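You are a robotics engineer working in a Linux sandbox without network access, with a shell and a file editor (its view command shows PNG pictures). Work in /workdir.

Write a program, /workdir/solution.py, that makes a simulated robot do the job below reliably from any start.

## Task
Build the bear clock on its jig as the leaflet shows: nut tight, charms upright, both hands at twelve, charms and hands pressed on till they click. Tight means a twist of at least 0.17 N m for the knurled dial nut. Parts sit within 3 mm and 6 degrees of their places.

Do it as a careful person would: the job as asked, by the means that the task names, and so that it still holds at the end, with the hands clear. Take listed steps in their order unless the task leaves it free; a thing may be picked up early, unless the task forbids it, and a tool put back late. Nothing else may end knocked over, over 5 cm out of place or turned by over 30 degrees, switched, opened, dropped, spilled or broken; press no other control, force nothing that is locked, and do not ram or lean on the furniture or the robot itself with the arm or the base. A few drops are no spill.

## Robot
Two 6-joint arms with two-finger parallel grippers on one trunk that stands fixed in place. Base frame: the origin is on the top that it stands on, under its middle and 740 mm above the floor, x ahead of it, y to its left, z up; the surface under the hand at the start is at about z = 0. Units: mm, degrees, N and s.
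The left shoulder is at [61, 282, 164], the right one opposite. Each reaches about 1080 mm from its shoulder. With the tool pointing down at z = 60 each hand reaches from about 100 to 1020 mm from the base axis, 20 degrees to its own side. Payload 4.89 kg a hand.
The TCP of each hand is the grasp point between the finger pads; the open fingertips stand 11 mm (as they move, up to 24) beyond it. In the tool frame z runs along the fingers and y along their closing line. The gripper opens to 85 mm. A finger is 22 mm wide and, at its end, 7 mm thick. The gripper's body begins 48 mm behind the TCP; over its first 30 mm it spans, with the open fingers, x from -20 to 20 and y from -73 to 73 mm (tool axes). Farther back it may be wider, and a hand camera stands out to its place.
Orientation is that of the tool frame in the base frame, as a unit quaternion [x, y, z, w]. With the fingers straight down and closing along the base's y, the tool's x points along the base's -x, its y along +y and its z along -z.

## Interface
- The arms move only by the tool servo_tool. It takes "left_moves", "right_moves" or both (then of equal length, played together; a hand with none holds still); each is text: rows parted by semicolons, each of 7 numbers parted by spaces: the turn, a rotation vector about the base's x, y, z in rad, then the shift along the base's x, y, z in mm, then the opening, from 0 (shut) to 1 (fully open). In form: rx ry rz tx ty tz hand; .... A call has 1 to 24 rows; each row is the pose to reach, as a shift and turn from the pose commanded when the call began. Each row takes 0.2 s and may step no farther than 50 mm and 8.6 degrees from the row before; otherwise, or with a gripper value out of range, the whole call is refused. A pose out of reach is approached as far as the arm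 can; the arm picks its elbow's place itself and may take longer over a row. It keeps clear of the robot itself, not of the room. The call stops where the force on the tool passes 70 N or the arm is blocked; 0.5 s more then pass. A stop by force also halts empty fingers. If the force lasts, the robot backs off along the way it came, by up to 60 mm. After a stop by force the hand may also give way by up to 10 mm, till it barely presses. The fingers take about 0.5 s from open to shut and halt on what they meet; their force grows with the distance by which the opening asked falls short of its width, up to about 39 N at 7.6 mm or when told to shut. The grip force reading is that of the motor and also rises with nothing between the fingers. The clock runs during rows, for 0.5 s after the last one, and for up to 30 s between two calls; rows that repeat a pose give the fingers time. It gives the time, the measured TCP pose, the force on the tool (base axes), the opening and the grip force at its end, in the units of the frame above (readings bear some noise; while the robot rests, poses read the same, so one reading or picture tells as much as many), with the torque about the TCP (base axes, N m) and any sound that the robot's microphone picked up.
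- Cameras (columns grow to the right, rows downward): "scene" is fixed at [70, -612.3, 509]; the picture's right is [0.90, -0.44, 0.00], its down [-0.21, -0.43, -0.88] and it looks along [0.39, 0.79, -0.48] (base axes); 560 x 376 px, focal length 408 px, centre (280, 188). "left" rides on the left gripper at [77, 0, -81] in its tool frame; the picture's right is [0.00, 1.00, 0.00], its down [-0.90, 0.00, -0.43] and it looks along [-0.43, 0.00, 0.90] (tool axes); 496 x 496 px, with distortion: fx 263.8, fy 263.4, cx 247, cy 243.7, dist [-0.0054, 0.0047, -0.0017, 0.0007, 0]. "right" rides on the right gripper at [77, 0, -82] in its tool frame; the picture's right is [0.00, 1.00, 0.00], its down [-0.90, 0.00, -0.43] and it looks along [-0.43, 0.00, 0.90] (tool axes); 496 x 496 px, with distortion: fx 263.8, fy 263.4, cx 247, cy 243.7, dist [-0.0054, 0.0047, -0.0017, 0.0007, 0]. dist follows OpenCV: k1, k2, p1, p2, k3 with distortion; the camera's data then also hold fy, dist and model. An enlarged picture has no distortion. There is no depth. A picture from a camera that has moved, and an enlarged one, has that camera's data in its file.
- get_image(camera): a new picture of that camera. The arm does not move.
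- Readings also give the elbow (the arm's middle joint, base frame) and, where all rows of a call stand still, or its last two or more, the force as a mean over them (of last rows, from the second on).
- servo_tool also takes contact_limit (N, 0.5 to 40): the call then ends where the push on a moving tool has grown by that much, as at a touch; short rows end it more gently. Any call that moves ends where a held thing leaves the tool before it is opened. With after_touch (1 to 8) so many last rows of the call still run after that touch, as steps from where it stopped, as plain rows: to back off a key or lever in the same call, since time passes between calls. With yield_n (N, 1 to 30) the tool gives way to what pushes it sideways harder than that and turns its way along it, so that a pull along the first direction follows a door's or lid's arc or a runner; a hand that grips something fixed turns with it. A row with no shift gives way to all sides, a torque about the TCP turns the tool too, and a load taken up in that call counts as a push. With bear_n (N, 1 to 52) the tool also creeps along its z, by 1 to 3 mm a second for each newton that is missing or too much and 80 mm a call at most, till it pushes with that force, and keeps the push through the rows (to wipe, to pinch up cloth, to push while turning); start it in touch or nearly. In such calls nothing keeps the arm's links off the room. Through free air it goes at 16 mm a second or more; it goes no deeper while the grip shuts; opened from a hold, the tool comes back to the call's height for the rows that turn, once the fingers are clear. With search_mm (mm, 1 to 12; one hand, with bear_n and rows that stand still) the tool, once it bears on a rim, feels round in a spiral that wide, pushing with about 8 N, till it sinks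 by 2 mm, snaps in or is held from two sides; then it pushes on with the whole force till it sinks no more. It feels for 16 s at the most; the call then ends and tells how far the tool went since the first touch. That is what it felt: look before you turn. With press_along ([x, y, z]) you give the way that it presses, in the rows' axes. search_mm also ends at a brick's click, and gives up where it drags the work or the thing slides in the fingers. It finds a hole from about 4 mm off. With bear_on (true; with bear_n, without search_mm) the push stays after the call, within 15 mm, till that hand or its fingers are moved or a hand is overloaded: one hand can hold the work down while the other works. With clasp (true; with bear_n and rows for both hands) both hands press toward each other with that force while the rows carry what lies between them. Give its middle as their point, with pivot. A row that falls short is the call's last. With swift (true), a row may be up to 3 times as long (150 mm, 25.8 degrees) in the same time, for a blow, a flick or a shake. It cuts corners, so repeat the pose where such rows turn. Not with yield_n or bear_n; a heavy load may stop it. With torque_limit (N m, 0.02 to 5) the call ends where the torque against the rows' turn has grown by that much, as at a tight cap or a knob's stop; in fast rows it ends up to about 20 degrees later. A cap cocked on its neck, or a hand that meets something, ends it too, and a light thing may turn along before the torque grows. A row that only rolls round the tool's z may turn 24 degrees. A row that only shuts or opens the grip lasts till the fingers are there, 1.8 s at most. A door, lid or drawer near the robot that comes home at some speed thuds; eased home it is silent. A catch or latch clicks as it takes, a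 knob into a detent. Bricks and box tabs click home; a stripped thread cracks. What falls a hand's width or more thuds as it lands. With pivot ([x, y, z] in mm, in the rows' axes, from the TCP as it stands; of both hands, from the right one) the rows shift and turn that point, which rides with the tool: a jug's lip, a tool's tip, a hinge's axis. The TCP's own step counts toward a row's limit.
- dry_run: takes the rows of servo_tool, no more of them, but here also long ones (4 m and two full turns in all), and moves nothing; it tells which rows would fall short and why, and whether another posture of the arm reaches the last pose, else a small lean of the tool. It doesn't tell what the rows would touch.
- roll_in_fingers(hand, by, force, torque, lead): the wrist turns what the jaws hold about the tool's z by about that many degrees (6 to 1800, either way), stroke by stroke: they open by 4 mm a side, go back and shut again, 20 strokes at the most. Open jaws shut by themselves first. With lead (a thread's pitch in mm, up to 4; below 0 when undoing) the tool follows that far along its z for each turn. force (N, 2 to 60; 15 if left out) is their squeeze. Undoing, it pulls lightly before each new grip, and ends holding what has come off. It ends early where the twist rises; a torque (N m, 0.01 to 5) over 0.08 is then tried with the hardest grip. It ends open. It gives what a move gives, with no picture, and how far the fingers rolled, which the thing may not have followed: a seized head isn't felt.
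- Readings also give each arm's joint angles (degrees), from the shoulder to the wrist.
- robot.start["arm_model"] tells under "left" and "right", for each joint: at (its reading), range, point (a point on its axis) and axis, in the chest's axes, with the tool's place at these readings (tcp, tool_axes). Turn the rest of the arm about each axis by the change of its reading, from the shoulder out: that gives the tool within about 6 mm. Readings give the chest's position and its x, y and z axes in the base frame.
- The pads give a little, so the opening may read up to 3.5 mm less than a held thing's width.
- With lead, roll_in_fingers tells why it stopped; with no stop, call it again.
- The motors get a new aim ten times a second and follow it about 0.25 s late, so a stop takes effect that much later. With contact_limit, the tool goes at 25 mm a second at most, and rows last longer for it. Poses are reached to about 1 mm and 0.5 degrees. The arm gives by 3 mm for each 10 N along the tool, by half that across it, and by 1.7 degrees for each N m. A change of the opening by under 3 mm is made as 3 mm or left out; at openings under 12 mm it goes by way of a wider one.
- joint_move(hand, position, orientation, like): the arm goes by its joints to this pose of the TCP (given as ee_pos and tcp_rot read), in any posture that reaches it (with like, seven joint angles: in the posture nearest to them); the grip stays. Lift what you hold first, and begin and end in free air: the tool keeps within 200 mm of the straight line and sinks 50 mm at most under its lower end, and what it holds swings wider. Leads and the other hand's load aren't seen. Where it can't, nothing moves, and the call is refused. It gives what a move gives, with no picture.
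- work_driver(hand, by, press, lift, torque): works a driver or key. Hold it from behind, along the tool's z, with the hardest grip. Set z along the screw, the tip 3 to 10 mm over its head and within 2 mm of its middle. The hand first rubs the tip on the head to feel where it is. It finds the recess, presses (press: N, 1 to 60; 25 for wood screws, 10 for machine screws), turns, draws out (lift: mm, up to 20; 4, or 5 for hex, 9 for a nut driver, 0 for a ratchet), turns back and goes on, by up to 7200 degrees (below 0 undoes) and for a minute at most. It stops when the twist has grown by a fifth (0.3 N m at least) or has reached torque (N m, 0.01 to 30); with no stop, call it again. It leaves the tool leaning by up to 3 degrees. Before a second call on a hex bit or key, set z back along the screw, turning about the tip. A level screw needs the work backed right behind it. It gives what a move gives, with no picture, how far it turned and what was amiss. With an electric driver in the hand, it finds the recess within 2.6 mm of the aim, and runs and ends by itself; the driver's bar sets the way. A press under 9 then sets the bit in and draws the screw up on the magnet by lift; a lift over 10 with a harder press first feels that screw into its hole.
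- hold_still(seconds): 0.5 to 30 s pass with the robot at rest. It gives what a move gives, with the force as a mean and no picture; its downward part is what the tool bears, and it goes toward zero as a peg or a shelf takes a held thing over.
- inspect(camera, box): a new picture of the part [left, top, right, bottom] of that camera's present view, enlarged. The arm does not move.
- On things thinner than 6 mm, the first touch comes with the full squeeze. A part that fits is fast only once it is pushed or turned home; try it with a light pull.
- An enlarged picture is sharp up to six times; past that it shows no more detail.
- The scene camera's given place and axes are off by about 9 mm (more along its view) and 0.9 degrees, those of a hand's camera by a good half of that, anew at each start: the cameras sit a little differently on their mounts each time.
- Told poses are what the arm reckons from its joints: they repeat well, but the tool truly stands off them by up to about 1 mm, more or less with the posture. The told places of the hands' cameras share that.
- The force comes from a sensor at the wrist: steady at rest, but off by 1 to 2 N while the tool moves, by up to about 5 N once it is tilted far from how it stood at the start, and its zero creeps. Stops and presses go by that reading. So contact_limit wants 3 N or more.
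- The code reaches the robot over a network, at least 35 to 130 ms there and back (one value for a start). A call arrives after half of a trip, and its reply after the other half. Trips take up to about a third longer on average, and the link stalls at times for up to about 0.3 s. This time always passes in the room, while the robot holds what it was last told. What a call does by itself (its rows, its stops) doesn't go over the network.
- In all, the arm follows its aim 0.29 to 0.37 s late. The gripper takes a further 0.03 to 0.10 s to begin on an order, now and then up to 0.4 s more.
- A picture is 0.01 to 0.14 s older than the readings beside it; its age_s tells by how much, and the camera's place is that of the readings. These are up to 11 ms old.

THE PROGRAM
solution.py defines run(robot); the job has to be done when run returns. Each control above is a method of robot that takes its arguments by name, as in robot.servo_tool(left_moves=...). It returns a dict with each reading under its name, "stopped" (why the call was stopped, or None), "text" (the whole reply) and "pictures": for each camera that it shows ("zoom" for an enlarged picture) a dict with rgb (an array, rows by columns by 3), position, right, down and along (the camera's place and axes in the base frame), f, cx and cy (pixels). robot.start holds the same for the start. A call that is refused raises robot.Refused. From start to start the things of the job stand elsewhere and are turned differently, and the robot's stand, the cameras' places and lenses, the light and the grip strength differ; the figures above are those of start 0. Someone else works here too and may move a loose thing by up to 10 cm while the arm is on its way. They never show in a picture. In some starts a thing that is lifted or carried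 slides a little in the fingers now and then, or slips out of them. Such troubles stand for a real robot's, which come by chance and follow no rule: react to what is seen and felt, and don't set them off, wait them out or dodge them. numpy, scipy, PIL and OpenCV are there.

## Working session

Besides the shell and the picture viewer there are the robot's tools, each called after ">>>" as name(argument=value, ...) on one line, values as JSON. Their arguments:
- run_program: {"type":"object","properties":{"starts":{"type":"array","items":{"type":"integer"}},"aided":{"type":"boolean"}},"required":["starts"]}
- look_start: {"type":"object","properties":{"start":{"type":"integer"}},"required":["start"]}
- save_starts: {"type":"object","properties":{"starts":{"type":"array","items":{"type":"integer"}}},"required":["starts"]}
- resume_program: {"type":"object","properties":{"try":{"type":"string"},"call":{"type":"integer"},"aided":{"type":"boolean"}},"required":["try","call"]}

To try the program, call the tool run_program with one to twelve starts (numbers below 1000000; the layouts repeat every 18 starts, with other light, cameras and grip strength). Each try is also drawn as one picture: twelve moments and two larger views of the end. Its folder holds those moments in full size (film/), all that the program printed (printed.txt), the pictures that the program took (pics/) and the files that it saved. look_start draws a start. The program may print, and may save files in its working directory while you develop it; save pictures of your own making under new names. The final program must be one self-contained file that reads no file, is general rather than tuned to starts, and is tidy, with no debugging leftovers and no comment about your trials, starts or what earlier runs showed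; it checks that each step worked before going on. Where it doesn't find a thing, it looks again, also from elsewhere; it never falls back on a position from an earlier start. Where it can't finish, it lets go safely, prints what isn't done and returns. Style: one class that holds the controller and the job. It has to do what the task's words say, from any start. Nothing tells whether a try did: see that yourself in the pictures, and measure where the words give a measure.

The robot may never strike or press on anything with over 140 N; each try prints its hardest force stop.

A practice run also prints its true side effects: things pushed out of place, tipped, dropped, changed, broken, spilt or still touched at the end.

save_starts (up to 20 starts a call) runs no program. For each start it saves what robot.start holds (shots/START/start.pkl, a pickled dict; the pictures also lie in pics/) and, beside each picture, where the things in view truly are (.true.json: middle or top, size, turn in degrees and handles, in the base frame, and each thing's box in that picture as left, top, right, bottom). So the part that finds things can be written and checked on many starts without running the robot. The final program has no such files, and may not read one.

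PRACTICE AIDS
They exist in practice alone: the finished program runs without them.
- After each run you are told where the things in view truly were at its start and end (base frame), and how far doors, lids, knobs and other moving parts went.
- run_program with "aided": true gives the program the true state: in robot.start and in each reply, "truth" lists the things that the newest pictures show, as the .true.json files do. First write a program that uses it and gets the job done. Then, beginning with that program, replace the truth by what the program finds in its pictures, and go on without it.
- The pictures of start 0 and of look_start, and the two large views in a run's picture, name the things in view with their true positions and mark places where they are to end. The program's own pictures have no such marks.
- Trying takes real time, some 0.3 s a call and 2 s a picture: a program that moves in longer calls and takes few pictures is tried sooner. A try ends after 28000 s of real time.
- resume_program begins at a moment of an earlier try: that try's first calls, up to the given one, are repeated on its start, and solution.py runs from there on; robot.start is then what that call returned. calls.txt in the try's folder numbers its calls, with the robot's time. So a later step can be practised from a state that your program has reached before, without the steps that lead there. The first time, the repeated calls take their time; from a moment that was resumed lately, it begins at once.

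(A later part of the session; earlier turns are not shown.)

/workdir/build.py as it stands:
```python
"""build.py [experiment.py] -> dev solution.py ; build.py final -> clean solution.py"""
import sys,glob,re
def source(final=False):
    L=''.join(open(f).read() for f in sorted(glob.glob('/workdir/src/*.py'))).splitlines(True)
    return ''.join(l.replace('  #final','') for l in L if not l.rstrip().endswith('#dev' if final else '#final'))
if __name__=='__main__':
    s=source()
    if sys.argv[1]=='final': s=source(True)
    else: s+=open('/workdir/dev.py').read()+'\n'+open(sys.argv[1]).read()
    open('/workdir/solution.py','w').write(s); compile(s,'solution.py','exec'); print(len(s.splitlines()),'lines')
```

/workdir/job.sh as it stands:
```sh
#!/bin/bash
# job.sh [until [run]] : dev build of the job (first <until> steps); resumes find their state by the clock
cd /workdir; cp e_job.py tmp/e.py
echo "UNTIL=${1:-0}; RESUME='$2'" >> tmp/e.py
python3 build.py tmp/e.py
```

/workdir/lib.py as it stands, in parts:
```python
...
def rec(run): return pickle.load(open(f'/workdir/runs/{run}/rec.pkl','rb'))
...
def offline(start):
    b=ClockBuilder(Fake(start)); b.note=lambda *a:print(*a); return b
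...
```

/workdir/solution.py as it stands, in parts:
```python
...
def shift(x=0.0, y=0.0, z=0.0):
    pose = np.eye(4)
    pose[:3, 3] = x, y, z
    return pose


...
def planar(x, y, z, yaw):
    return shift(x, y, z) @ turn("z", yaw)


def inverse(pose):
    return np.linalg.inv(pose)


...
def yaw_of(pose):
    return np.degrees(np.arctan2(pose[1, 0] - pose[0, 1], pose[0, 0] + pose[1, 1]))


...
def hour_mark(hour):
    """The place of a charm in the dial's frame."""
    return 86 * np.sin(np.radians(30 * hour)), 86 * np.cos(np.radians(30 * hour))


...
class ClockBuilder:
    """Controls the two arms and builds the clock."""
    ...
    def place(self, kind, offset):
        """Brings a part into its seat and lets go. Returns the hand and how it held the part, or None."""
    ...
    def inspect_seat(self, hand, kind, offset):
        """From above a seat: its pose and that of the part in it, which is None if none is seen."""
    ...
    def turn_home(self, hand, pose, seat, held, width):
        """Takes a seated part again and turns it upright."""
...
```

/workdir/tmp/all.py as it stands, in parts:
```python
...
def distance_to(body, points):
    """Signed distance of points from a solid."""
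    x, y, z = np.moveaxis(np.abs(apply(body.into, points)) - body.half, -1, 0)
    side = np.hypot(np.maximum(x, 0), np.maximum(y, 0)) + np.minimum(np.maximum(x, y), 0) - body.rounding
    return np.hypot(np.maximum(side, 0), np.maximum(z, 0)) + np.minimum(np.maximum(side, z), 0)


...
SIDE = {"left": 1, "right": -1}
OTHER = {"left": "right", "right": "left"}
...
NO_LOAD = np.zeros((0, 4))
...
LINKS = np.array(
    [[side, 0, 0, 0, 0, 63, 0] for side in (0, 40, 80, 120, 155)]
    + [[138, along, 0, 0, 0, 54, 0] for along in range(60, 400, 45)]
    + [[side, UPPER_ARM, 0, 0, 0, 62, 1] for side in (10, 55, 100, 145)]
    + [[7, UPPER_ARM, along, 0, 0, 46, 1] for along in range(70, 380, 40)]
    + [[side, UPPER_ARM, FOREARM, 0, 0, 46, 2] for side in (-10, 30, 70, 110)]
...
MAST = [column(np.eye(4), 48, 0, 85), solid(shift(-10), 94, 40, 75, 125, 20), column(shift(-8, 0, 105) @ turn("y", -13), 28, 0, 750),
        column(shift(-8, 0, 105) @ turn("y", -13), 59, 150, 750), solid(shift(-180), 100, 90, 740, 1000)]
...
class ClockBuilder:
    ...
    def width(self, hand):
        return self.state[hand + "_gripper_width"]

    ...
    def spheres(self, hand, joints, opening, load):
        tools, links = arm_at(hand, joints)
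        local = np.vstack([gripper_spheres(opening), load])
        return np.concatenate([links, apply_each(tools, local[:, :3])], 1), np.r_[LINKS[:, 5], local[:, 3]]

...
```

```bash
cd /workdir && cat > t_x.py <<'E'
from t_hard import *
import re
for run in sorted(glob.glob('runs/02[1-9]_start*')):
    run=run[5:]
    if not os.path.exists(f'runs/{run}/rec.pkl'): continue
    R=rec(run)
    for i,(n,k,rep) in enumerate(R['calls']):
        if isinstance(rep,dict) and 'out of reach' in rep.get('text',''):
            line=[l for l in rep['text'].splitlines() if 'out of reach' in l][0]; h=line.split()[0]
            q={s:np.delete(np.array(rep[s+'_joint angles'],float),2) for s in SIDE}
            b=offline(R['start']); b.state=rep
            C,r=b.spheres(h,q[h],b.width(h),NO_LOAD); C=C[0]; O,ro=b.spheres(OTHER[h],q[OTHER[h]],85,NO_LOAD); O=O[0]
            d=np.linalg.norm(C[:,None]-O,axis=2)-r[:,None]-ro; a,c=np.unravel_index(d.argmin(),d.shape)
            m=[(round((distance_to(B,C)-r).min()),int((distance_to(B,C)-r).argmin())) for B in MAST]
            print(run,i+1+R['first'],line[62:190],'\n    ',q[h],'tcp',rep[h+'_ee_pos'],'other arm %.0f (sph %d %s / %d)'%(d.min(),a,C[a].round(),c),'mast',m)
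print(len(LINKS))
E
python3 t_x.py
```

```text
024_start5 534  22 (row 22: the arm would meet the robot's body; short by 15.0 mm and 3.0 degrees) 
     [  70.8   60.4   34.5  104.4   94.8 -136.1] tcp [248.9, 466.1, 120.0] other arm 77 (sph 37 [235. 454. 214.] / 0) mast [(182, 9), (152, 10), (24, 16), (-7, 16), (325, 16)]
024_start5 536  1 (row 1: the arm would meet the robot's body; short by 10.0 mm and 5.0 degrees) 
     [  70.8   60.3   35.1  105.2   94.5 -138. ] tcp [246.7, 467.0, 116.7] other arm 76 (sph 37 [234. 454. 212.] / 0) mast [(183, 9), (152, 10), (24, 16), (-7, 16), (324, 16)]
024_start5 538  1 (row 1: the arm would meet the robot's body; short by 5.0 mm and 3.0 degrees) 
     [  70.9   60.7   35.   105.5   94.3 -141.3] tcp [244.7, 468.7, 111.8] other arm 74 (sph 37 [233. 455. 208.] / 0) mast [(181, 9), (151, 10), (23, 16), (-8, 16), (326, 16)]
024_start5 540  1 (row 1: the arm would meet the robot's body; short by 13.0 mm and 5.0 degrees) 
     [  71.1   61.    34.7  105.3   94.6 -142.1] tcp [242.8, 469.5, 109.9] other arm 71 (sph 37 [231. 456. 205.] / 0) mast [(180, 9), (149, 10), (22, 16), (-9, 16), (328, 16)]
024_start5 543  3 (row 3: the arm would meet the robot's body; short by 7.0 mm and 5.0 degrees) 
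     [70.8 60.2 26.5 92.  85.4 16.8] tcp [205.8, 463.2, 167.3] other arm 45 (sph 105 [153. 390. 258.] / 0) mast [(183, 9), (153, 10), (24, 16), (-7, 16), (323, 16)]
024_start5 546  1 (row 1: the arm would meet the robot's body; short by 26.0 mm and 6.0 degrees) 
     [  70.7   60.9   34.   102.9   95.  -134.1] tcp [249.4, 461.5, 112.6] other arm 77 (sph 37 [237. 452. 208.] / 0) mast [(180, 9), (150, 10), (24, 16), (-7, 16), (328, 16)]
024_start5 548  4 (row 4: the arm would meet the robot's body; short by 3.0 mm and 7.0 degrees) 
     [  70.7   61.    35.   104.4   94.  -111.4] tcp [245.4, 464.1, 105.2] other arm 73 (sph 37 [234. 453. 201.] / 0) mast [(180, 9), (149, 10), (24, 16), (-7, 16), (329, 16)]
024_start5 550  3 (row 3: the arm would meet the robot's body; short by 22.0 mm and 0.0 degrees) 
     [  70.7   61.7   22.2   92.3   94.  -111.4] tcp [245.9, 466.5, 183.5] other arm 104 (sph 37 [235. 455. 279.] / 0) mast [(177, 9), (146, 10), (24, 16), (-7, 16), (333, 16)]
024_start5 552  1 (row 1: the arm would meet the robot's body; short by 25.0 mm and 5.0 degrees) 
     [  71.    61.4   23.    92.8   94.2 -110.4] tcp [241.5, 466.5, 180.8] other arm 100 (sph 61 [233. 428. 204.] / 0) mast [(178, 9), (147, 10), (22, 16), (-9, 16), (331, 16)]
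024_start5 553  2 (row 2: the arm would meet the robot's body; short by 8.0 mm and 0.0 degrees) 
     [  71.2   61.2   20.3   89.8   94.2 -110.3] tcp [238.5, 463.8, 203.2] other arm 102 (sph 61 [229. 426. 225.] / 0) mast [(179, 9), (148, 10), (21, 16), (-10, 16), (329, 16)]
024_start7 238  6 (row 6: the arm would meet the robot's body; short by 5.0 mm and 2.0 degrees) 
     [69.8 63.6 21.2 84.6 88.9 89.7] tcp [231.2, 444.1, 145.7] other arm 38 (sph 104 [150. 464. 244.] / 0) mast [(169, 9), (136, 10), (28, 16), (-3, 16), (348, 16)]
024_start7 244  14 (row 14: the arm would meet the robot's body; short by 3.0 mm and 6.0 degrees) 
     [ 69.4  66.   24.7  91.3  78.9 -79.8] tcp [202.0, 469.6, 94.9] other arm 43 (sph 63 [181. 419. 175.] / 0) mast [(157, 10), (124, 10), (29, 16), (-2, 16), (365, 16)]
024_start7 246  2 (row 2: the arm would meet the robot's body; short by 5.0 mm and 1.0 degrees) 
     [ 70.2  61.4  36.  100.   80.2 -73.5] tcp [191.3, 460.3, 83.2] other arm 26 (sph 63 [163. 411. 162.] / 0) mast [(178, 9), (147, 10), (27, 16), (-4, 16), (333, 16)]
024_start7 248  1 (row 1: the arm would meet the robot's body; short by 4.0 mm and 4.0 degrees) 
     [ 70.2  61.3  36.2 100.1  80.2 -74.1] tcp [190.9, 459.6, 82.7] other arm 26 (sph 63 [164. 410. 161.] / 0) mast [(178, 9), (147, 10), (27, 16), (-4, 16), (332, 16)]
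024_start7 253  1 (row 1: the arm would meet the robot's body; short by 16.0 mm and 1.0 degrees) 
     [ 70.2  62.9  33.7  97.7  80.  -83.2] tcp [189.0, 460.3, 75.7] other arm 34 (sph 63 [171. 407. 154.] / 0) mast [(172, 9), (139, 10), (26, 16), (-5, 16), (342, 16)]
024_start7 254  3 (row 3: the arm would meet the robot's body; short by 7.0 mm and 0.0 degrees) 
     [ 70.3  63.   34.2  98.3  80.  -83.1] tcp [187.9, 460.4, 70.9] other arm 33 (sph 63 [169. 407. 150.] / 0) mast [(171, 9), (139, 10), (25, 16), (-6, 16), (343, 16)]
024_start7 266  6 (row 6: the arm would meet the robot's body; short by 6.0 mm and 2.0 degrees) 
     [69.7 64.2 20.3 83.8 88.6 89.4] tcp [230.7, 444.4, 143.9] other arm 38 (sph 104 [151. 465. 242.] / 0) mast [(166, 9), (133, 10), (28, 16), (-3, 16), (352, 16)]
024_start7 272  14 (row 14: the arm would meet the robot's body; short by 3.0 mm and 6.0 degrees) 
     [ 69.4  65.8  25.2  91.8  78.9 -79.8] tcp [201.6, 469.6, 94.7] other arm 43 (sph 63 [181. 419. 174.] / 0) mast [(158, 10), (125, 10), (30, 16), (-1, 16), (364, 16)]
024_start7 274  1 (row 1: the arm would meet the robot's body; short by 3.0 mm and 5.0 degrees) 
     [ 69.4  66.   25.   91.2  78.8 -82.3] tcp [200.8, 468.5, 93.1] other arm 44 (sph 63 [182. 417. 172.] / 0) mast [(157, 10), (124, 10), (29, 16), (-2, 16), (365, 16)]
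024_start7 276  2 (row 2: the arm would meet the robot's body; short by 4.0 mm and 2.0 degrees) 
     [ 70.2  61.7  35.4  99.4  80.3 -74.3] tcp [191.3, 460.5, 82.3] other arm 27 (sph 63 [164. 411. 161.] / 0) mast [(177, 9), (145, 10), (27, 16), (-4, 16), (335, 16)]
024_start7 278  1 (row 1: the arm would meet the robot's body; short by 4.0 mm and 4.0 degrees) 
     [ 70.2  61.7  35.3  99.4  80.3 -74.4] tcp [191.5, 460.5, 82.4] other arm 27 (sph 63 [164. 411. 162.] / 0) mast [(177, 9), (145, 10), (27, 16), (-4, 16), (335, 16)]
024_start7 282  2 (row 2: the arm would meet the robot's body; short by 0.0 mm and 4.0 degrees) 
     [ 70.1  63.2  32.2  96.   79.7 -86.5] tcp [189.9, 459.9, 80.6] other arm 37 (sph 63 [174. 406. 160.] / 0) mast [(170, 9), (138, 10), (26, 16), (-5, 16), (345, 16)]
024_start7 284  2 (row 2: the arm would meet the robot's body; short by 1.0 mm and 7.0 degrees) 
     [ 70.2  63.6  31.6  95.3  79.9 -89.7] tcp [189.8, 459.9, 80.3] other arm 39 (sph 63 [176. 404. 157.] / 0) mast [(169, 9), (136, 10), (25, 16), (-6, 16), (347, 16)]
024_start7 286  1 (row 1: the arm would meet the robot's body; short by 1.0 mm and 4.0 degrees) 
     [ 70.1  64.2  30.2  94.2  79.9 -92. ] tcp [190.4, 460.8, 80.3] other arm 43 (sph 63 [180. 405. 158.] / 0) mast [(166, 10), (133, 10), (26, 16), (-5, 16), (351, 16)]
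024_start7 290  17 (row 17: the arm would meet the robot's body; short by 5.0 mm and 1.0 degrees) 
     [  77.5   34.6  104.3  176.5  100.9 -165.8] tcp [130.9, 304.9, 91.4] other arm 39 (sph 100 [ 77. 309. 132.] / 0) mast [(90, 29), (54, 29), (37, 29), (30, 29), (178, 16)]
024_start7 444  15 (row 15: the arm would meet the robot's body; short by 11.0 mm and 9.0 degrees) 
     [ 69.8  64.3  23.8  89.1  84.  -77. ] tcp [214.6, 459.8, 122.0] other arm 49 (sph 62 [187. 421. 170.] / 0) mast [(166, 10), (132, 10), (28, 16), (-3, 16), (353, 16)]
024_start7 446  1 (row 1: the arm would meet the robot's body; short by 5.0 mm and 3.0 degrees) 
     [ 69.8  64.4  24.2  89.4  83.5 -80. ] tcp [212.2, 460.2, 117.4] other arm 49 (sph 62 [187. 420. 166.] / 0) mast [(165, 10), (132, 10), (28, 16), (-3, 16), (353, 16)]
024_start7 448  2 (row 2: the arm would meet the robot's body; short by 4.0 mm and 1.0 degrees) 
     [ 70.3  61.   36.7 100.5  80.8 -72.9] tcp [191.7, 459.0, 83.4] other arm 25 (sph 63 [163. 410. 162.] / 0) mast [(179, 9), (149, 10), (27, 16), (-4, 16), (330, 16)]
024_start7 451  1 (row 1: the arm would meet the robot's body; short by 24.0 mm and 1.0 degrees) 
     [ 70.3  61.   36.7 100.6  80.8 -72.9] tcp [192.0, 459.0, 83.5] other arm 25 (sph 63 [163. 410. 162.] / 0) mast [(179, 9), (149, 10), (27, 16), (-4, 16), (330, 16)]
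024_start7 452  1 (row 1: the arm would meet the robot's body; short by 4.0 mm and 0.0 degrees) 
     [ 70.3  61.   36.7 100.6  80.8 -72.9] tcp [192.0, 459.0, 83.5] other arm 25 (sph 63 [163. 410. 162.] / 0) mast [(179, 9), (149, 10), (27, 16), (-4, 16), (330, 16)]
024_start7 453  1 (row 1: the arm would meet the robot's body; short by 4.0 mm and 1.0 degrees) 
     [ 70.3  61.   36.7 100.6  80.8 -72.9] tcp [192.0, 459.0, 83.5] other arm 25 (sph 63 [163. 410. 162.] / 0) mast [(179, 9), (149, 10), (27, 16), (-4, 16), (330, 16)]
024_start7 464  6 (row 6: the arm would meet the robot's body; short by 5.0 mm and 2.0 degrees) 
     [69.7 64.3 19.9 83.6 88.7 89.6] tcp [230.9, 444.7, 144.7] other arm 39 (sph 104 [152. 465. 243.] / 0) mast [(166, 10), (132, 10), (28, 16), (-3, 16), (353, 16)]
024_start7 470  14 (row 14: the arm would meet the robot's body; short by 3.0 mm and 7.0 degrees) 
     [ 69.4  66.   24.9  91.5  79.1 -78.7] tcp [201.8, 469.7, 94.7] other arm 43 (sph 63 [180. 419. 174.] / 0) mast [(157, 10), (124, 10), (29, 16), (-2, 16), (365, 16)]
024_start7 472  1 (row 1: the arm would meet the robot's body; short by 3.0 mm and 4.0 degrees) 
     [ 69.5  66.5  23.8  90.4  79.1 -82. ] tcp [200.4, 469.2, 93.5] other arm 44 (sph 63 [182. 418. 173.] / 0) mast [(155, 10), (122, 10), (28, 16), (-3, 16), (368, 16)]
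024_start7 474  1 (row 1: the arm would meet the robot's body; short by 4.0 mm and 3.0 degrees) 
     [ 69.7  65.9  25.6  91.3  79.3 -86.5] tcp [197.5, 466.1, 89.4] other arm 44 (sph 63 [182. 413. 168.] / 0) mast [(158, 10), (125, 10), (27, 16), (-4, 16), (364, 16)]
024_start7 476  2 (row 2: the arm would meet the robot's body; short by 6.0 mm and 8.0 degrees) 
     [ 69.8  65.8  25.9  91.4  79.5 -89.2] tcp [196.3, 465.9, 87.7] other arm 45 (sph 63 [183. 411. 167.] / 0) mast [(158, 10), (125, 10), (27, 16), (-4, 16), (363, 16)]
024_start7 478  3 (row 3: the arm would meet the robot's body; short by 4.0 mm and 4.0 degrees) 
     [ 70.2  61.6  35.7  99.6  80.3 -75.9] tcp [190.6, 459.8, 81.8] other arm 28 (sph 63 [165. 409. 160.] / 0) mast [(177, 9), (146, 10), (27, 16), (-4, 16), (334, 16)]
024_start7 483  1 (row 1: the arm would meet the robot's body; short by 21.0 mm and 2.0 degrees) 
     [ 70.2  61.8  35.5  99.4  80.2 -76.9] tcp [190.6, 459.9, 80.9] other arm 28 (sph 63 [166. 409. 159.] / 0) mast [(176, 9), (145, 10), (27, 16), (-4, 16), (335, 16)]
024_start7 484  1 (row 1: the arm would meet the robot's body; short by 4.0 mm and 0.0 degrees) 
     [ 70.2  61.8  35.5  99.4  80.2 -76.9] tcp [190.5, 459.9, 80.9] other arm 28 (sph 63 [166. 409. 159.] / 0) mast [(176, 9), (145, 10), (27, 16), (-4, 16), (335, 16)]
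024_start7 496  6 (row 6: the arm would meet the robot's body; short by 5.0 mm and 2.0 degrees) 
     [69.7 64.  20.6 84.1 88.7 89.5] tcp [230.7, 444.8, 144.8] other arm 38 (sph 104 [151. 465. 242.] / 0) mast [(167, 9), (134, 10), (29, 16), (-2, 16), (351, 16)]
024_start7 502  14 (row 14: the arm would meet the robot's body; short by 3.0 mm and 7.0 degrees) 
     [ 69.4  65.8  25.2  91.8  78.9 -78.9] tcp [202.5, 469.7, 95.4] other arm 43 (sph 63 [180. 419. 175.] / 0) mast [(158, 10), (125, 10), (30, 16), (-1, 16), (364, 16)]
024_start7 504  1 (row 1: the arm would meet the robot's body; short by 3.0 mm and 5.0 degrees) 
     [ 69.4  66.3  24.3  90.9  78.9 -81.7] tcp [200.8, 469.6, 93.8] other arm 45 (sph 63 [182. 418. 173.] / 0) mast [(156, 10), (123, 10), (29, 16), (-2, 16), (367, 16)]
024_start7 506  1 (row 1: the arm would meet the robot's body; short by 3.0 mm and 4.0 degrees) 
     [ 69.7  66.2  24.7  90.9  79.6 -85.2] tcp [199.2, 467.7, 91.2] other arm 44 (sph 63 [182. 415. 170.] / 0) mast [(156, 10), (123, 10), (27, 16), (-4, 16), (366, 16)]
024_start7 508  2 (row 2: the arm would meet the robot's body; short by 9.0 mm and 7.0 degrees) 
     [ 69.9  66.   25.6  91.1  79.7 -89.8] tcp [195.6, 465.4, 87.3] other arm 45 (sph 63 [183. 411. 165.] / 0) mast [(157, 10), (124, 10), (26, 16), (-5, 16), (364, 16)]
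024_start7 510  3 (row 3: the arm would meet the robot's body; short by 3.0 mm and 4.0 degrees) 
     [ 70.2  61.7  35.6  99.6  80.1 -76.2] tcp [190.5, 460.4, 81.5] other arm 28 (sph 63 [165. 410. 160.] / 0) mast [(177, 9), (145, 10), (27, 16), (-4, 16), (335, 16)]
024_start7 515  1 (row 1: the arm would meet the robot's body; short by 22.0 mm and 2.0 degrees) 
     [ 70.2  61.7  35.6  99.6  80.1 -76.2] tcp [190.5, 460.4, 81.6] other arm 28 (sph 63 [165. 410. 160.] / 0) mast [(177, 9), (145, 10), (27, 16), (-4, 16), (335, 16)]
024_start7 516  1 (row 1: the arm would meet the robot's body; short by 4.0 mm and 0.0 degrees) 
     [ 70.2  61.7  35.6  99.6  80.1 -76.2] tcp [190.5, 460.4, 81.6] other arm 28 (sph 63 [165. 410. 160.] / 0) mast [(177, 9), (145, 10), (27, 16), (-4, 16), (335, 16)]
024_start7 528  6 (row 6: the arm would meet the robot's body; short by 6.0 mm and 2.0 degrees) 
     [69.7 63.7 21.4 84.7 88.8 89.4] tcp [231.5, 444.2, 143.4] other arm 37 (sph 104 [151. 464. 241.] / 0) mast [(168, 9), (135, 10), (29, 16), (-2, 16), (349, 16)]
024_start7 534  14 (row 14: the arm would meet the robot's body; short by 2.0 mm and 4.0 degrees) 
     [ 69.5  65.9  25.   91.6  79.  -81.1] tcp [200.8, 469.6, 94.6] other arm 43 (sph 63 [181. 418. 174.] / 0) mast [(158, 10), (125, 10), (29, 16), (-2, 16), (364, 16)]
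024_start7 536  1 (row 1: the arm would meet the robot's body; short by 3.0 mm and 4.0 degrees) 
     [ 69.5  66.5  24.1  90.6  79.  -84.2] tcp [200.2, 469.0, 92.7] other arm 45 (sph 63 [183. 416. 171.] / 0) mast [(155, 10), (122, 10), (28, 16), (-3, 16), (368, 16)]
024_start7 538  1 (row 1: the arm would meet the robot's body; short by 3.0 mm and 3.0 degrees) 
     [ 69.6  66.2  24.7  90.7  79.1 -87.2] tcp [197.7, 467.6, 90.6] other arm 46 (sph 63 [184. 414. 170.] / 0) mast [(156, 10), (123, 10), (28, 16), (-3, 16), (366, 16)]
024_start7 540  2 (row 2: the arm would meet the robot's body; short by 9.0 mm and 6.0 degrees) 
     [ 69.8  65.8  26.1  91.3  79.3 -91.1] tcp [195.3, 465.0, 86.3] other arm 46 (sph 63 [184. 409. 165.] / 0) mast [(158, 10), (125, 10), (27, 16), (-4, 16), (363, 16)]
024_start7 542  3 (row 3: the arm would meet the robot's body; short by 3.0 mm and 4.0 degrees) 
     [ 70.3  61.6  35.8  99.7  80.4 -76.2] tcp [190.6, 460.0, 81.6] other arm 27 (sph 63 [164. 409. 159.] / 0) mast [(177, 9), (146, 10), (26, 16), (-5, 16), (334, 16)]
024_start7 547  1 (row 1: the arm would meet the robot's body; short by 22.0 mm and 2.0 degrees) 
     [ 70.3  61.6  35.7  99.7  80.4 -76.2] tcp [190.6, 460.0, 81.6] other arm 27 (sph 63 [164. 409. 160.] / 0) mast [(177, 9), (146, 10), (26, 16), (-5, 16), (334, 16)]
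024_start7 548  1 (row 1: the arm would meet the robot's body; short by 4.0 mm and 0.0 degrees) 
     [ 70.3  61.6  35.7  99.7  80.4 -76.2] tcp [190.7, 460.0, 81.6] other arm 27 (sph 63 [164. 409. 160.] / 0) mast [(177, 9), (146, 10), (26, 16), (-5, 16), (334, 16)]
024_start7 560  6 (row 6: the arm would meet the robot's body; short by 6.0 mm and 2.0 degrees) 
     [69.8 64.  20.5 84.1 89.  89.3] tcp [230.6, 444.7, 145.0] other arm 38 (sph 104 [150. 464. 243.] / 0) mast [(167, 9), (134, 10), (28, 16), (-3, 16), (351, 16)]
024_start7 566  14 (row 14: the arm would meet the robot's body; short by 2.0 mm and 5.0 degrees) 
     [ 69.4  65.5  25.9  92.3  78.8 -80.7] tcp [201.3, 469.3, 94.3] other arm 43 (sph 63 [181. 418. 174.] / 0) mast [(160, 10), (126, 10), (30, 16), (-1, 16), (362, 16)]
024_start7 568  1 (row 1: the arm would meet the robot's body; short by 3.0 mm and 4.0 degrees) 
     [ 69.6  66.5  24.   90.7  79.2 -83.2] tcp [200.0, 469.5, 92.8] other arm 44 (sph 63 [181. 417. 172.] / 0) mast [(155, 10), (122, 10), (28, 16), (-3, 16), (368, 16)]
024_start7 570  1 (row 1: the arm would meet the robot's body; short by 3.0 mm and 3.0 degrees) 
     [ 69.7  65.9  25.4  91.4  79.4 -86.8] tcp [197.9, 467.2, 90.4] other arm 45 (sph 63 [183. 414. 169.] / 0) mast [(158, 10), (125, 10), (27, 16), (-4, 16), (364, 16)]
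024_start7 572  2 (row 2: the arm would meet the robot's body; short by 10.0 mm and 7.0 degrees) 
     [ 69.8  66.1  25.5  90.9  79.4 -90. ] tcp [195.4, 465.5, 86.9] other arm 46 (sph 63 [183. 410. 165.] / 0) mast [(157, 10), (124, 10), (27, 16), (-4, 16), (365, 16)]
024_start7 574  3 (row 3: the arm would meet the robot's body; short by 3.0 mm and 4.0 degrees) 
     [ 70.2  61.9  35.2  99.2  80.2 -76.4] tcp [190.5, 460.3, 81.2] other arm 28 (sph 63 [166. 410. 159.] / 0) mast [(176, 9), (144, 10), (27, 16), (-4, 16), (336, 16)]
024_start7 579  1 (row 1: the arm would meet the robot's body; short by 21.0 mm and 2.0 degrees) 
     [ 70.2  61.9  35.2  99.2  80.2 -76.4] tcp [190.6, 460.3, 81.2] other arm 28 (sph 63 [166. 410. 159.] / 0) mast [(176, 9), (144, 10), (27, 16), (-4, 16), (336, 16)]
024_start7 580  1 (row 1: the arm would meet the robot's body; short by 4.0 mm and 0.0 degrees) 
     [ 70.2  61.9  35.2  99.2  80.2 -76.4] tcp [190.6, 460.3, 81.2] other arm 28 (sph 63 [166. 410. 159.] / 0) mast [(176, 9), (144, 10), (27, 16), (-4, 16), (336, 16)]
024_start7 582  1 (row 1: the arm would meet the robot's body; short by 25.0 mm and 1.0 degrees) 
     [ 70.1  60.6  37.3 100.2  80.3 -76.9] tcp [191.2, 455.9, 84.0] other arm 29 (sph 63 [166. 405. 162.] / 0) mast [(181, 9), (151, 10), (29, 16), (-2, 16), (328, 16)]
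024_start7 593  6 (row 6: the arm would meet the robot's body; short by 5.0 mm and 2.0 degrees) 
     [69.8 63.9 20.9 84.4 89.  89.4] tcp [230.9, 444.7, 144.4] other arm 37 (sph 104 [150. 464. 241.] / 0) mast [(167, 9), (134, 10), (28, 16), (-3, 16), (350, 16)]
024_start7 599  14 (row 14: the arm would meet the robot's body; short by 2.0 mm and 5.0 degrees) 
     [ 69.4  65.9  25.1  91.8  78.8 -80.6] tcp [201.1, 470.0, 94.1] other arm 44 (sph 63 [181. 419. 174.] / 0) mast [(158, 10), (125, 10), (29, 16), (-2, 16), (364, 16)]
024_start7 601  1 (row 1: the arm would meet the robot's body; short by 3.0 mm and 4.0 degrees) 
     [ 69.4  66.   24.9  91.2  78.7 -83.2] tcp [199.9, 468.8, 93.0] other arm 45 (sph 63 [183. 416. 173.] / 0) mast [(157, 10), (124, 10), (29, 16), (-2, 16), (365, 16)]
024_start7 603  1 (row 1: the arm would meet the robot's body; short by 3.0 mm and 4.0 degrees) 
     [ 69.6  66.2  24.8  90.9  79.1 -86. ] tcp [198.7, 467.8, 90.9] other arm 45 (sph 63 [183. 414. 170.] / 0) mast [(156, 10), (123, 10), (28, 16), (-3, 16), (366, 16)]
024_start7 605  2 (row 2: the arm would meet the robot's body; short by 10.0 mm and 7.0 degrees) 
     [ 69.8  65.5  26.6  91.8  79.3 -89.8] tcp [195.2, 465.0, 87.5] other arm 45 (sph 63 [183. 410. 166.] / 0) mast [(160, 10), (127, 10), (27, 16), (-4, 16), (361, 16)]
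024_start7 607  3 (row 3: the arm would meet the robot's body; short by 3.0 mm and 4.0 degrees) 
     [ 70.3  62.   34.9  98.9  80.3 -76.2] tcp [190.4, 460.3, 81.9] other arm 27 (sph 63 [164. 410. 160.] / 0) mast [(175, 9), (144, 10), (26, 16), (-5, 16), (336, 16)]
024_start7 612  1 (row 1: the arm would meet the robot's body; short by 20.0 mm and 1.0 degrees) 
     [ 70.2  61.4  36.5 100.2  80.2 -77.6] tcp [190.2, 458.9, 80.0] other arm 29 (sph 63 [166. 407. 157.] / 0) mast [(178, 9), (147, 10), (27, 16), (-4, 16), (333, 16)]
024_start7 613  1 (row 1: the arm would meet the robot's body; short by 4.0 mm and 0.0 degrees) 
     [ 70.2  61.4  36.5 100.2  80.2 -77.6] tcp [190.2, 458.9, 80.0] other arm 29 (sph 63 [166. 407. 157.] / 0) mast [(178, 9), (147, 10), (27, 16), (-4, 16), (333, 16)]
024_start7 630  14 (row 14: the arm would meet the robot's body; short by 3.0 mm and 6.0 degrees) 
     [ 69.4  65.7  25.5  92.1  79.2 -79.6] tcp [202.5, 470.0, 94.8] other arm 44 (sph 63 [181. 419. 174.] / 0) mast [(159, 10), (126, 10), (30, 16), (-1, 16), (363, 16)]
024_start7 632  1 (row 1: the arm would meet the robot's body; short by 3.0 mm and 5.0 degrees) 
     [ 69.5  66.1  24.7  91.3  79.1 -82.2] tcp [200.7, 469.4, 93.3] other arm 44 (sph 63 [182. 418. 173.] / 0) mast [(157, 10), (124, 10), (29, 16), (-2, 16), (365, 16)]
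024_start7 634  1 (row 1: the arm would meet the robot's body; short by 3.0 mm and 3.0 degrees) 
     [ 69.6  65.9  25.5  91.5  79.2 -85.5] tcp [199.0, 467.8, 91.2] other arm 45 (sph 63 [183. 414. 169.] / 0) mast [(158, 10), (125, 10), (28, 16), (-3, 16), (364, 16)]
024_start7 636  2 (row 2: the arm would meet the robot's body; short by 11.0 mm and 8.0 degrees) 
     [ 69.9  65.9  25.7  91.4  79.9 -89. ] tcp [195.8, 466.1, 87.9] other arm 45 (sph 63 [183. 411. 166.] / 0) mast [(158, 10), (125, 10), (26, 16), (-5, 16), (363, 16)]
024_start7 638  3 (row 3: the arm would meet the robot's body; short by 3.0 mm and 3.0 degrees) 
     [ 70.2  61.4  36.2 100.1  80.2 -75.3] tcp [190.8, 459.9, 81.4] other arm 27 (sph 63 [164. 409. 160.] / 0) mast [(178, 9), (147, 10), (27, 16), (-4, 16), (333, 16)]
024_start7 645  1 (row 1: the arm would meet the robot's body; short by 15.0 mm and 1.0 degrees) 
     [ 70.2  62.9  33.8  97.8  80.  -83.6] tcp [189.6, 460.3, 75.0] other arm 34 (sph 63 [171. 407. 154.] / 0) mast [(172, 9), (139, 10), (26, 16), (-5, 16), (342, 16)]
024_start7 646  3 (row 3: the arm would meet the robot's body; short by 7.0 mm and 0.0 degrees) 
     [ 70.3  63.   34.3  98.4  80.  -83.5] tcp [188.1, 460.5, 69.9] other arm 33 (sph 63 [169. 407. 149.] / 0) mast [(171, 9), (139, 10), (25, 16), (-6, 16), (343, 16)]
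024_start7 658  6 (row 6: the arm would meet the robot's body; short by 5.0 mm and 2.0 degrees) 
     [69.8 63.8 21.  84.5 89.1 89.5] tcp [230.1, 444.4, 144.9] other arm 38 (sph 104 [151. 464. 242.] / 0) mast [(168, 9), (135, 10), (28, 16), (-3, 16), (349, 16)]
024_start7 664  14 (row 14: the arm would meet the robot's body; short by 3.0 mm and 6.0 degrees) 
     [ 69.4  65.9  25.   91.6  79.  -79.2] tcp [201.4, 469.7, 94.6] other arm 43 (sph 63 [181. 419. 174.] / 0) mast [(158, 10), (125, 10), (29, 16), (-2, 16), (364, 16)]
024_start7 666  1 (row 1: the arm would meet the robot's body; short by 3.0 mm and 4.0 degrees) 
     [ 69.5  65.8  25.3  91.8  79.1 -82.2] tcp [200.7, 469.3, 94.0] other arm 44 (sph 63 [182. 417. 173.] / 0) mast [(158, 10), (125, 10), (29, 16), (-2, 16), (363, 16)]
024_start7 668  1 (row 1: the arm would meet the robot's body; short by 4.0 mm and 4.0 degrees) 
     [ 69.6  66.2  24.8  91.   79.1 -85.2] tcp [198.7, 468.2, 91.2] other arm 45 (sph 63 [182. 415. 170.] / 0) mast [(156, 10), (123, 10), (28, 16), (-3, 16), (366, 16)]
024_start7 670  2 (row 2: the arm would meet the robot's body; short by 10.0 mm and 8.0 degrees) 
     [ 69.9  65.9  25.7  91.2  79.7 -89.2] tcp [196.0, 465.3, 87.9] other arm 44 (sph 63 [182. 411. 166.] / 0) mast [(158, 10), (125, 10), (26, 16), (-5, 16), (363, 16)]
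024_start7 672  3 (row 3: the arm would meet the robot's body; short by 4.0 mm and 4.0 degrees) 
     [ 70.2  61.9  35.1  99.1  80.  -76. ] tcp [190.4, 460.5, 82.3] other arm 27 (sph 63 [165. 410. 160.] / 0) mast [(176, 9), (144, 10), (27, 16), (-4, 16), (336, 16)]
024_start7 677  1 (row 1: the arm would meet the robot's body; short by 21.0 mm and 2.0 degrees) 
     [ 70.2  61.4  36.3 100.2  80.2 -76.5] tcp [189.9, 459.7, 81.1] other arm 28 (sph 63 [165. 408. 159.] / 0) mast [(178, 9), (147, 10), (27, 16), (-4, 16), (333, 16)]
024_start7 678  1 (row 1: the arm would meet the robot's body; short by 4.0 mm and 0.0 degrees) 
     [ 70.2  61.4  36.3 100.2  80.2 -76.5] tcp [189.9, 459.7, 81.1] other arm 28 (sph 63 [165. 408. 159.] / 0) mast [(178, 9), (147, 10), (27, 16), (-4, 16), (333, 16)]
024_start7 690  6 (row 6: the arm would meet the robot's body; short by 5.0 mm and 2.0 degrees) 
     [69.9 62.9 22.8 85.8 89.1 90. ] tcp [229.6, 444.1, 145.1] other arm 36 (sph 104 [149. 464. 242.] / 0) mast [(171, 9), (139, 10), (28, 16), (-3, 16), (343, 16)]
024_start7 696  14 (row 14: the arm would meet the robot's body; short by 3.0 mm and 6.0 degrees) 
     [ 69.4  65.9  25.   91.7  79.  -79.2] tcp [202.4, 470.0, 95.3] other arm 43 (sph 63 [181. 419. 174.] / 0) mast [(158, 10), (125, 10), (29, 16), (-2, 16), (364, 16)]
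024_start7 698  1 (row 1: the arm would meet the robot's body; short by 3.0 mm and 5.0 degrees) 
     [ 69.4  66.2  24.4  91.   79.  -81.7] tcp [200.9, 469.3, 94.3] other arm 45 (sph 63 [183. 418. 174.] / 0) mast [(156, 10), (123, 10), (29, 16), (-2, 16), (366, 16)]
024_start7 700  1 (row 1: the arm would meet the robot's body; short by 4.0 mm and 4.0 degrees) 
     [ 69.6  66.5  23.9  90.3  79.5 -84.8] tcp [199.9, 468.3, 91.9] other arm 46 (sph 63 [183. 416. 172.] / 0) mast [(155, 10), (122, 10), (28, 16), (-3, 16), (368, 16)]
024_start7 702  2 (row 2: the arm would meet the robot's body; short by 10.0 mm and 7.0 degrees) 
     [ 69.9  65.8  26.   91.4  79.4 -90. ] tcp [194.9, 465.4, 87.3] other arm 44 (sph 63 [182. 411. 166.] / 0) mast [(158, 10), (125, 10), (26, 16), (-5, 16), (363, 16)]
024_start7 704  3 (row 3: the arm would meet the robot's body; short by 3.0 mm and 4.0 degrees) 
     [ 70.2  61.6  35.8  99.7  80.3 -76.3] tcp [190.9, 459.9, 81.0] other arm 28 (sph 63 [165. 409. 159.] / 0) mast [(177, 9), (146, 10), (27, 16), (-4, 16), (334, 16)]
024_start7 709  1 (row 1: the arm would meet the robot's body; short by 21.0 mm and 2.0 degrees) 
     [ 70.2  61.6  35.9  99.8  80.3 -76.3] tcp [191.0, 459.8, 81.0] other arm 28 (sph 63 [165. 409. 159.] / 0) mast [(177, 9), (146, 10), (27, 16), (-4, 16), (334, 16)]
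024_start7 710  1 (row 1: the arm would meet the robot's body; short by 4.0 mm and 0.0 degrees) 
     [ 70.2  61.6  35.9  99.8  80.3 -76.3] tcp [191.0, 459.8, 81.0] other arm 28 (sph 63 [165. 409. 159.] / 0) mast [(177, 9), (146, 10), (27, 16), (-4, 16), (334, 16)]
024_start7 727  14 (row 14: the arm would meet the robot's body; short by 3.0 mm and 6.0 degrees) 
     [ 69.4  65.7  25.5  92.   79.  -79.6] tcp [201.0, 469.4, 94.6] other arm 43 (sph 63 [181. 419. 174.] / 0) mast [(159, 10), (126, 10), (30, 16), (-1, 16), (363, 16)]
024_start7 729  1 (row 1: the arm would meet the robot's body; short by 3.0 mm and 4.0 degrees) 
     [ 69.5  65.6  25.8  92.   79.2 -82.7] tcp [200.6, 468.8, 93.0] other arm 44 (sph 63 [182. 416. 172.] / 0) mast [(159, 10), (126, 10), (29, 16), (-2, 16), (362, 16)]
024_start7 731  1 (row 1: the arm would meet the robot's body; short by 3.0 mm and 4.0 degrees) 
     [ 69.6  65.9  25.2  91.3  79.1 -85.6] tcp [198.6, 467.7, 91.6] other arm 45 (sph 63 [183. 415. 171.] / 0) mast [(158, 10), (125, 10), (28, 16), (-3, 16), (364, 16)]
024_start7 733  1 (row 1: the arm would meet the robot's body; short by 3.0 mm and 2.0 degrees) 
     [ 69.8  65.5  26.6  92.   79.7 -88.7] tcp [195.9, 465.5, 87.7] other arm 45 (sph 63 [183. 411. 166.] / 0) mast [(160, 10), (127, 10), (27, 16), (-4, 16), (361, 16)]
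024_start7 735  3 (row 3: the arm would meet the robot's body; short by 3.0 mm and 3.0 degrees) 
     [ 70.2  61.9  35.   98.9  80.1 -75.6] tcp [190.4, 460.4, 82.4] other arm 27 (sph 63 [165. 410. 161.] / 0) mast [(176, 9), (144, 10), (27, 16), (-4, 16), (336, 16)]
024_start7 737  1 (row 1: the arm would meet the robot's body; short by 3.0 mm and 3.0 degrees) 
     [ 70.2  62.   34.9  98.9  80.1 -75.7] tcp [190.5, 460.4, 82.3] other arm 27 (sph 63 [165. 410. 160.] / 0) mast [(175, 9), (144, 10), (27, 16), (-4, 16), (337, 16)]
024_start7 742  1 (row 1: the arm would meet the robot's body; short by 15.0 mm and 0.0 degrees) 
     [ 70.3  62.8  34.1  98.1  80.1 -84. ] tcp [188.9, 460.2, 74.6] other arm 34 (sph 63 [170. 406. 153.] / 0) mast [(172, 9), (140, 10), (25, 16), (-6, 16), (342, 16)]
024_start7 743  3 (row 3: the arm would meet the robot's body; short by 5.0 mm and 0.0 degrees) 
     [ 70.3  63.1  34.4  98.7  80.1 -84. ] tcp [188.5, 460.8, 68.9] other arm 34 (sph 63 [170. 407. 147.] / 0) mast [(171, 9), (139, 10), (25, 16), (-6, 16), (344, 16)]
028_start6 450  17 (row 17: the arm would meet the robot's body; short by 9.0 mm and 3.0 degrees) 
     [  73.9   34.8  103.6  173.4   96.8 -160.9] tcp [158.5, 303.3, 80.6] other arm 39 (sph 99 [106. 321. 122.] / 0) mast [(99, 29), (57, 29), (61, 29), (50, 16), (182, 16)]
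38
```

```bash
cd /workdir && for s in 0 1 3 5 7 17; do echo "s$s:" $(grep " seated " runs/024_start$s/log.txt | sed -E 's/.* seated ([a-z]+)( hand)? ([0-9.]+) \(.* (-?[0-9.]+) yaw (-?[0-9.]+).*/\1:\5\/\4/' | cut -c1-1,4-); done; awk '/===== heart at 1$/,/===== heart at 7/' runs/024_start1/log.txt | cut -c1-150
```

```text
s0: mement:0.3/-0.5 n:-16.9/0.2 n:-4.9/-0.0 br:-0.4/0.4 br:-0.2/0.1 br:0.5/0.1 br:-0.2/0.9 br:-0.3/-0.1 hrt:0.6/0.2 hrt:-0.3/0.3 hrt:-0.1/-0.1 hrt:-1.7/0.3 sr:0.8/0.1 sr:-1.1/0.5 sr:-0.9/0.7 sr:-0.5/0.5 hr:0.0/-0.3 mute:0.3/-0.3
s1: mement:-0.2/-0.3 n:0.9/0.4 n:3.1/-0.3 br:0.5/0.3 br:1.0/0.2 br:-0.7/0.4 br:-0.0/0.4 hrt:-3.2/0.2 hrt:-3.2/0.2 hrt:-3.4/0.2 hrt:3.8/1.4 hrt:3.8/1.1 hrt:3.7/1.6 hrt:3.8/0.3 hrt:-0.2/0.6 hrt:-1.5/0.1 sr:0.3/0.2 sr:-0.3/0.0 sr:-0.6/0.7 sr:-0.8/0.1 hr:0.2/-0.0 mute:0.1/-0.0
s3: mement:-0.1/-0.3 n:-0.7/0.2 n:-0.2/0.0 br:-0.6/0.4 br:-0.8/0.4 br:-0.9/0.3 br:0.5/0.9 hrt:-2.1/-0.1 hrt:0.3/0.2 hrt:0.6/0.2 hrt:0.5/0.4 sr:1.4/-0.1 sr:0.5/-0.1 sr:0.9/1.2 sr:0.8/0.4 hr:0.1/0.4 mute:-2.3/0.5
s5: mement:0.1/0.5 n:-0.9/0.3 n:-1.7/-0.1 br:-0.0/0.2 br:-1.7/0.6 br:-0.3/0.2 br:-0.1/0.3 hrt:0.8/0.4 hrt:-0.6/0.1 hrt:-0.2/0.2 hrt:-0.1/0.1 sr:-0.7/0.4
s7: mement:-0.1/-0.6 n:-16.3/0.3 n:-2.2/-0.1 br:-0.4/0.0 br:-0.7/0.3 br:-0.2/0.3
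s17: mement:-0.4/0.1 n:-25.9/-0.1 n:0.4/0.2 br:-0.8/0.3 br:-0.5/0.3 br:-0.4/0.3 br:-0.2/0.1 hrt:-0.5/0.2 hrt:0.7/-0.1 hrt:1.9/0.4
 404  734.4 ===== heart at 1
 410  742.8 examined heart [554.62 276.2   11.3 ] 2 0.75 ('(553.3 274.5 0.6 yaw -30.9 tilt 0.0)', np.float64(0.6))
 410  742.8 grip left True cost 2.08 dir 126 pitch 0.0 own 1.75
 414  747.9 standoff 0.81 (553.2 274.4 0.0 yaw -30.9 tilt 0.0) [-0.14 -0.12  0.  ]
 416  750.8 down [ 0.63  0.11 -0.48] False
 417  752.1 shut 25.9 26.79
 421  757.2 held 0.81 0.81 [ 0.48 -0.1  -1.41] [0.09 1.16 0.34]
 422  757.2 base 1.0 (305.4 259.6 71.8 yaw -89.0 tilt 0.0)
 428  767.1 pushed 22 [-0.35  0.29  0.3 ] ['snap'] False
 432  771.0 base 0.99 (305.2 260.1 71.9 yaw -89.0 tilt 0.0)
 433  771.0 seated heart 0.76 (0.1 0.1 0.2 yaw -3.2 tilt 0.0)
 433  771.0 TURN HOME
 436  775.2 down [-0.28 -0.26 -0.57] False
 437  776.5 shut 25.9 25.7
 442  781.6 base 0.99 (305.9 259.7 72.0 yaw -88.5 tilt 0.0)
 443  781.6 seated heart 0.82 (0.1 0.1 0.2 yaw -3.2 tilt 0.0)
 443  781.6 TURN HOME
 446  785.9 down [-0.05 -0.06  0.32] False
 447  787.2 shut 25.9 25.7
 452  792.4 base 0.99 (305.6 259.9 71.7 yaw -88.6 tilt 0.0)
 453  792.4 seated heart 0.84 (0.1 0.1 0.2 yaw -3.4 tilt 0.0)
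 453  792.4 ===== heart at 4
 459  800.6 examined heart [118.3   23.99  11.28] 2 0.78 ('(118.6 26.3 0.1 yaw 172.7 tilt 0.0)', np.float64(0.1))
 459  800.6 grip left False cost 8.97 dir 54 pitch -10.0 own 0.0
 463  807.4 standoff 0.76 (118.8 25.7 0.0 yaw 172.4 tilt 0.0) [ 0.15 -0.66  0.  ]
 465  810.3 down [0.54 0.25 0.  ] False
 466  811.6 shut 25.7 26.79
 469  814.2 held 0.86 0.86 [ 0.07  1.02 -0.11] [-0.    0.   -2.66]
 470  819.4 set down [440.   440.02   0.  ] short 0 lean -9.99 drop 0.0
 480  832.5 examined heart [443.61 439.35  11.88] 2 0.77 ('(441.0 440.5 0.2 yaw -110.6 tilt 0.0)', np.float64(0.2))
 480  832.5 grip left True cost -18.71 dir 54 pitch 0.0 own 0.9
 484  837.6 standoff 0.87 (441.0 440.2 0.0 yaw -110.7 tilt 0.0) [ 0.06 -0.31  0.  ]
 486  840.6 down [ 0.15  0.46 -0.18] False
 487  841.9 shut 25.7 26.79
 491  847.8 held 0.86 0.86 [-1.17  0.81  1.41] [-0.    0.   -2.79]
 492  847.8 base 0.96 (306.0 260.2 71.7 yaw -88.6 tilt 0.0)
 498  857.1 pushed 22 [0.82 0.05 3.45] [] False
 499  861.0 pushed 32 [ 1.52 -0.65  1.45] [] False
 503  864.9 base 0.97 (305.7 260.4 72.0 yaw -88.8 tilt 0.0)
 504  864.9 seated heart 0.82 (-0.0 0.1 1.4 yaw 3.8 tilt 0.0)
 504  864.9 TURN HOME
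 507  869.0 down [ 0.48  0.25 -0.36] False
 508  870.3 shut 25.1 25.7
 513  875.5 base 0.97 (305.7 260.7 71.6 yaw -89.0 tilt 0.0)
 514  875.5 seated heart 0.9 (0.1 -0.1 1.1 yaw 3.8 tilt 0.0)
 514  875.5 TURN HOME
 517  879.7 down [-0.46  0.23 -0.1 ] False
 518  881.0 shut 25.1 25.1
 523  886.0 base 0.92 (306.1 260.1 71.9 yaw -88.8 tilt 0.0)
 524  886.0 seated heart 0.84 (0.1 0.1 1.6 yaw 3.7 tilt 0.0)
 524  886.0 PRESS ON
 527  893.5 pushed 38 [ 0.77 -0.12  0.  ] ['snap'] False
 531  897.2 base 0.96 (306.1 260.1 71.8 yaw -88.8 tilt 0.0)
 532  897.2 seated heart 0.89 (0.0 0.1 0.3 yaw 3.8 tilt 0.0)
 532  897.2 ===== heart at 7
```

```bash
cd /workdir && cat > tmp/x.py <<'E'
def trial(b):
    b.room['mounted']=[]
    for kind,hour in (('heart',1),('star',2),('heart',4),('bear',3)):
        off=shift(*hour_mark(hour),-7.5)
        hand,held=b.place(kind,off)
        seat,pose=b.inspect_seat(hand,kind,off)
        for by in (4,8,-8,-4,-12):
            y0=yaw_of(inverse(seat)@pose)
            b.turn_home(hand,pose,planar(*seat[:3,3],yaw_of(pose)+by),held,b.opening[hand]-6)
            seat,pose=b.inspect_seat(hand,kind,off)
            print(kind,'asked',by,'got %.1f'%(yaw_of(inverse(seat)@pose)-y0),'z %.1f'%(inverse(seat)@pose)[2,3],b.heard.split())
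        b.mounted.append((kind,off))
ClockBuilder.build=trial
E
./job.sh 7 024_start6; cat tmp/x.py >> solution.py
```

```text
1942 lines
```

>>> resume_program(try="024_start6", call=158)

```text
start 6: the program ran to its end; ended at 637 s after 308 calls; force stops 0; side effects: none; picture: runs/029_start6/film.png
truly, at the start (base frame, mm): clock movement middle [449.0, 711.0, 27.0], turned -132.0 degrees; bear dial middle [320.0, 1053.0, 65.0], turned -80.0 degrees; knurled dial nut middle [425.0, 622.0, 5.0], turned -57.0 degrees; pegged bear middle [156.0, 676.0, 9.0], turned 30.0 degrees; pegged bear middle [89.0, 581.0, 9.0], turned -19.0 degrees; pegged bear middle [141.0, 509.0, 10.0], turned -149.0 degrees; pegged bear middle [193.0, 404.0, 9.0], turned -73.0 degrees; pegged heart middle [534.0, 485.0, 9.0], turned -2.0 degrees; pegged heart middle [414.0, 525.0, 9.0], turned 158.0 degrees; pegged heart middle [481.0, 439.0, 9.0], turned 150.0 degrees; pegged heart middle [281.0, 337.0, 9.0], turned -79.0 degrees; pegged star middle [432.0, 834.0, 9.0], turned -108.0 degrees; pegged star middle [429.0, 341.0, 9.0], turned -53.0 degrees; pegged star middle [354.0, 561.0, 9.0], turned -65.0 degrees; pegged star middle [368.0, 656.0, 9.0], turned 94.0 degrees; hour hand middle [507.0, 527.0, 5.0], turned -77.0 degrees
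truly, at the end (base frame, mm): clock movement middle [267.0, 810.0, 73.0], turned -91.0 degrees; bear dial middle [259.0, 810.0, 67.0], turned -93.0 degrees; pegged bear middle [252.0, 725.0, 73.0], turned -84.0 degrees; pegged bear middle [89.0, 581.0, 9.0], turned -19.0 degrees; pegged bear middle [141.0, 509.0, 10.0], turned -149.0 degrees; pegged bear middle [193.0, 404.0, 9.0], turned -73.0 degrees; pegged heart middle [208.0, 739.0, 73.0], turned -98.0 degrees; pegged heart middle [327.0, 763.0, 73.0], turned -107.0 degrees; pegged heart middle [281.0, 337.0, 9.0], turned -79.0 degrees; pegged star middle [293.0, 733.0, 73.0], turned 112.0 degrees; pegged star middle [429.0, 341.0, 9.0], turned -53.0 degrees; minute hand middle [412.0, 454.0, 6.0], turned 177.0 degrees; drying board middle [235.0, 535.0, 7.0], turned -90.0 degrees; wooden block middle [322.0, 1053.0, 30.0], turned -80.0 degrees; leaflet middle [632.0, 852.0, 133.0], turned -96.0 degrees
from /workdir/runs/024_start6 ['158', '251.5', '=====', 'nut']
heart asked 4 got 2.1 z -0.1 ['snap', 'pop', 'snap']
heart asked 8 got 7.5 z 0.4 ['snap', 'pop', 'snap', 'pop', 'snap']
heart asked -8 got -3.8 z 0.3 ['snap', 'pop', 'snap', 'pop', 'snap', 'pop', 'snap']
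heart asked -4 got -4.3 z 0.5 ['snap', 'pop', 'snap', 'pop', 'snap', 'pop', 'snap', 'pop']
heart asked -12 got -12.2 z -0.2 ['snap', 'pop', 'snap', 'pop', 'snap', 'pop', 'snap', 'pop']
star asked 4 got 1.1 z -0.4 ['snap']
star asked 8 got 8.7 z -0.5 ['snap', 'pop', 'snap']
star asked -8 got -5.9 z 0.4 ['snap', 'pop', 'snap', 'pop', 'snap']
star asked -4 got -2.8 z 0.2 ['snap', 'pop', 'snap', 'pop', 'snap', 'pop']
star asked -12 got -12.1 z 0.3 ['snap', 'pop', 'snap', 'pop', 'snap', 'pop']
heart asked 4 got 2.7 z 0.2 ['snap', 'pop', 'snap']
heart asked 8 got 7.3 z 0.1 ['snap', 'pop', 'snap', 'pop', 'snap']
heart asked -8 got -2.5 z 0.6 ['snap', 'pop', 'snap', 'pop', 'snap', 'pop', 'snap']
heart asked -4 got -3.2 z 0.4 ['snap', 'pop', 'snap', 'pop', 'snap', 'pop', 'snap', 'pop']
heart asked -12 got -12.3 z 0.8 ['snap', 'pop', 'snap', 'pop', 'snap', 'pop', 'snap', 'pop']
bear asked 4 got 4.0 z 0.2 ['snap', 'pop', 'snap']
bear asked 8 got 7.4 z 0.3 ['snap', 'pop', 'snap', 'pop', 'snap']
bear asked -8 got 0.1 z 0.4 ['snap', 'pop', 'snap', 'pop', 'snap']
bear asked -4 got -2.8 z 0.0 ['snap', 'pop', 'snap', 'pop', 'snap', 'pop', 'snap']
bear asked -12 got 0.1 z 0.0 ['snap', 'pop', 'snap', 'pop', 'snap', 'pop', 'snap']
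done 2 clock 636.5
cpu 10 s
```

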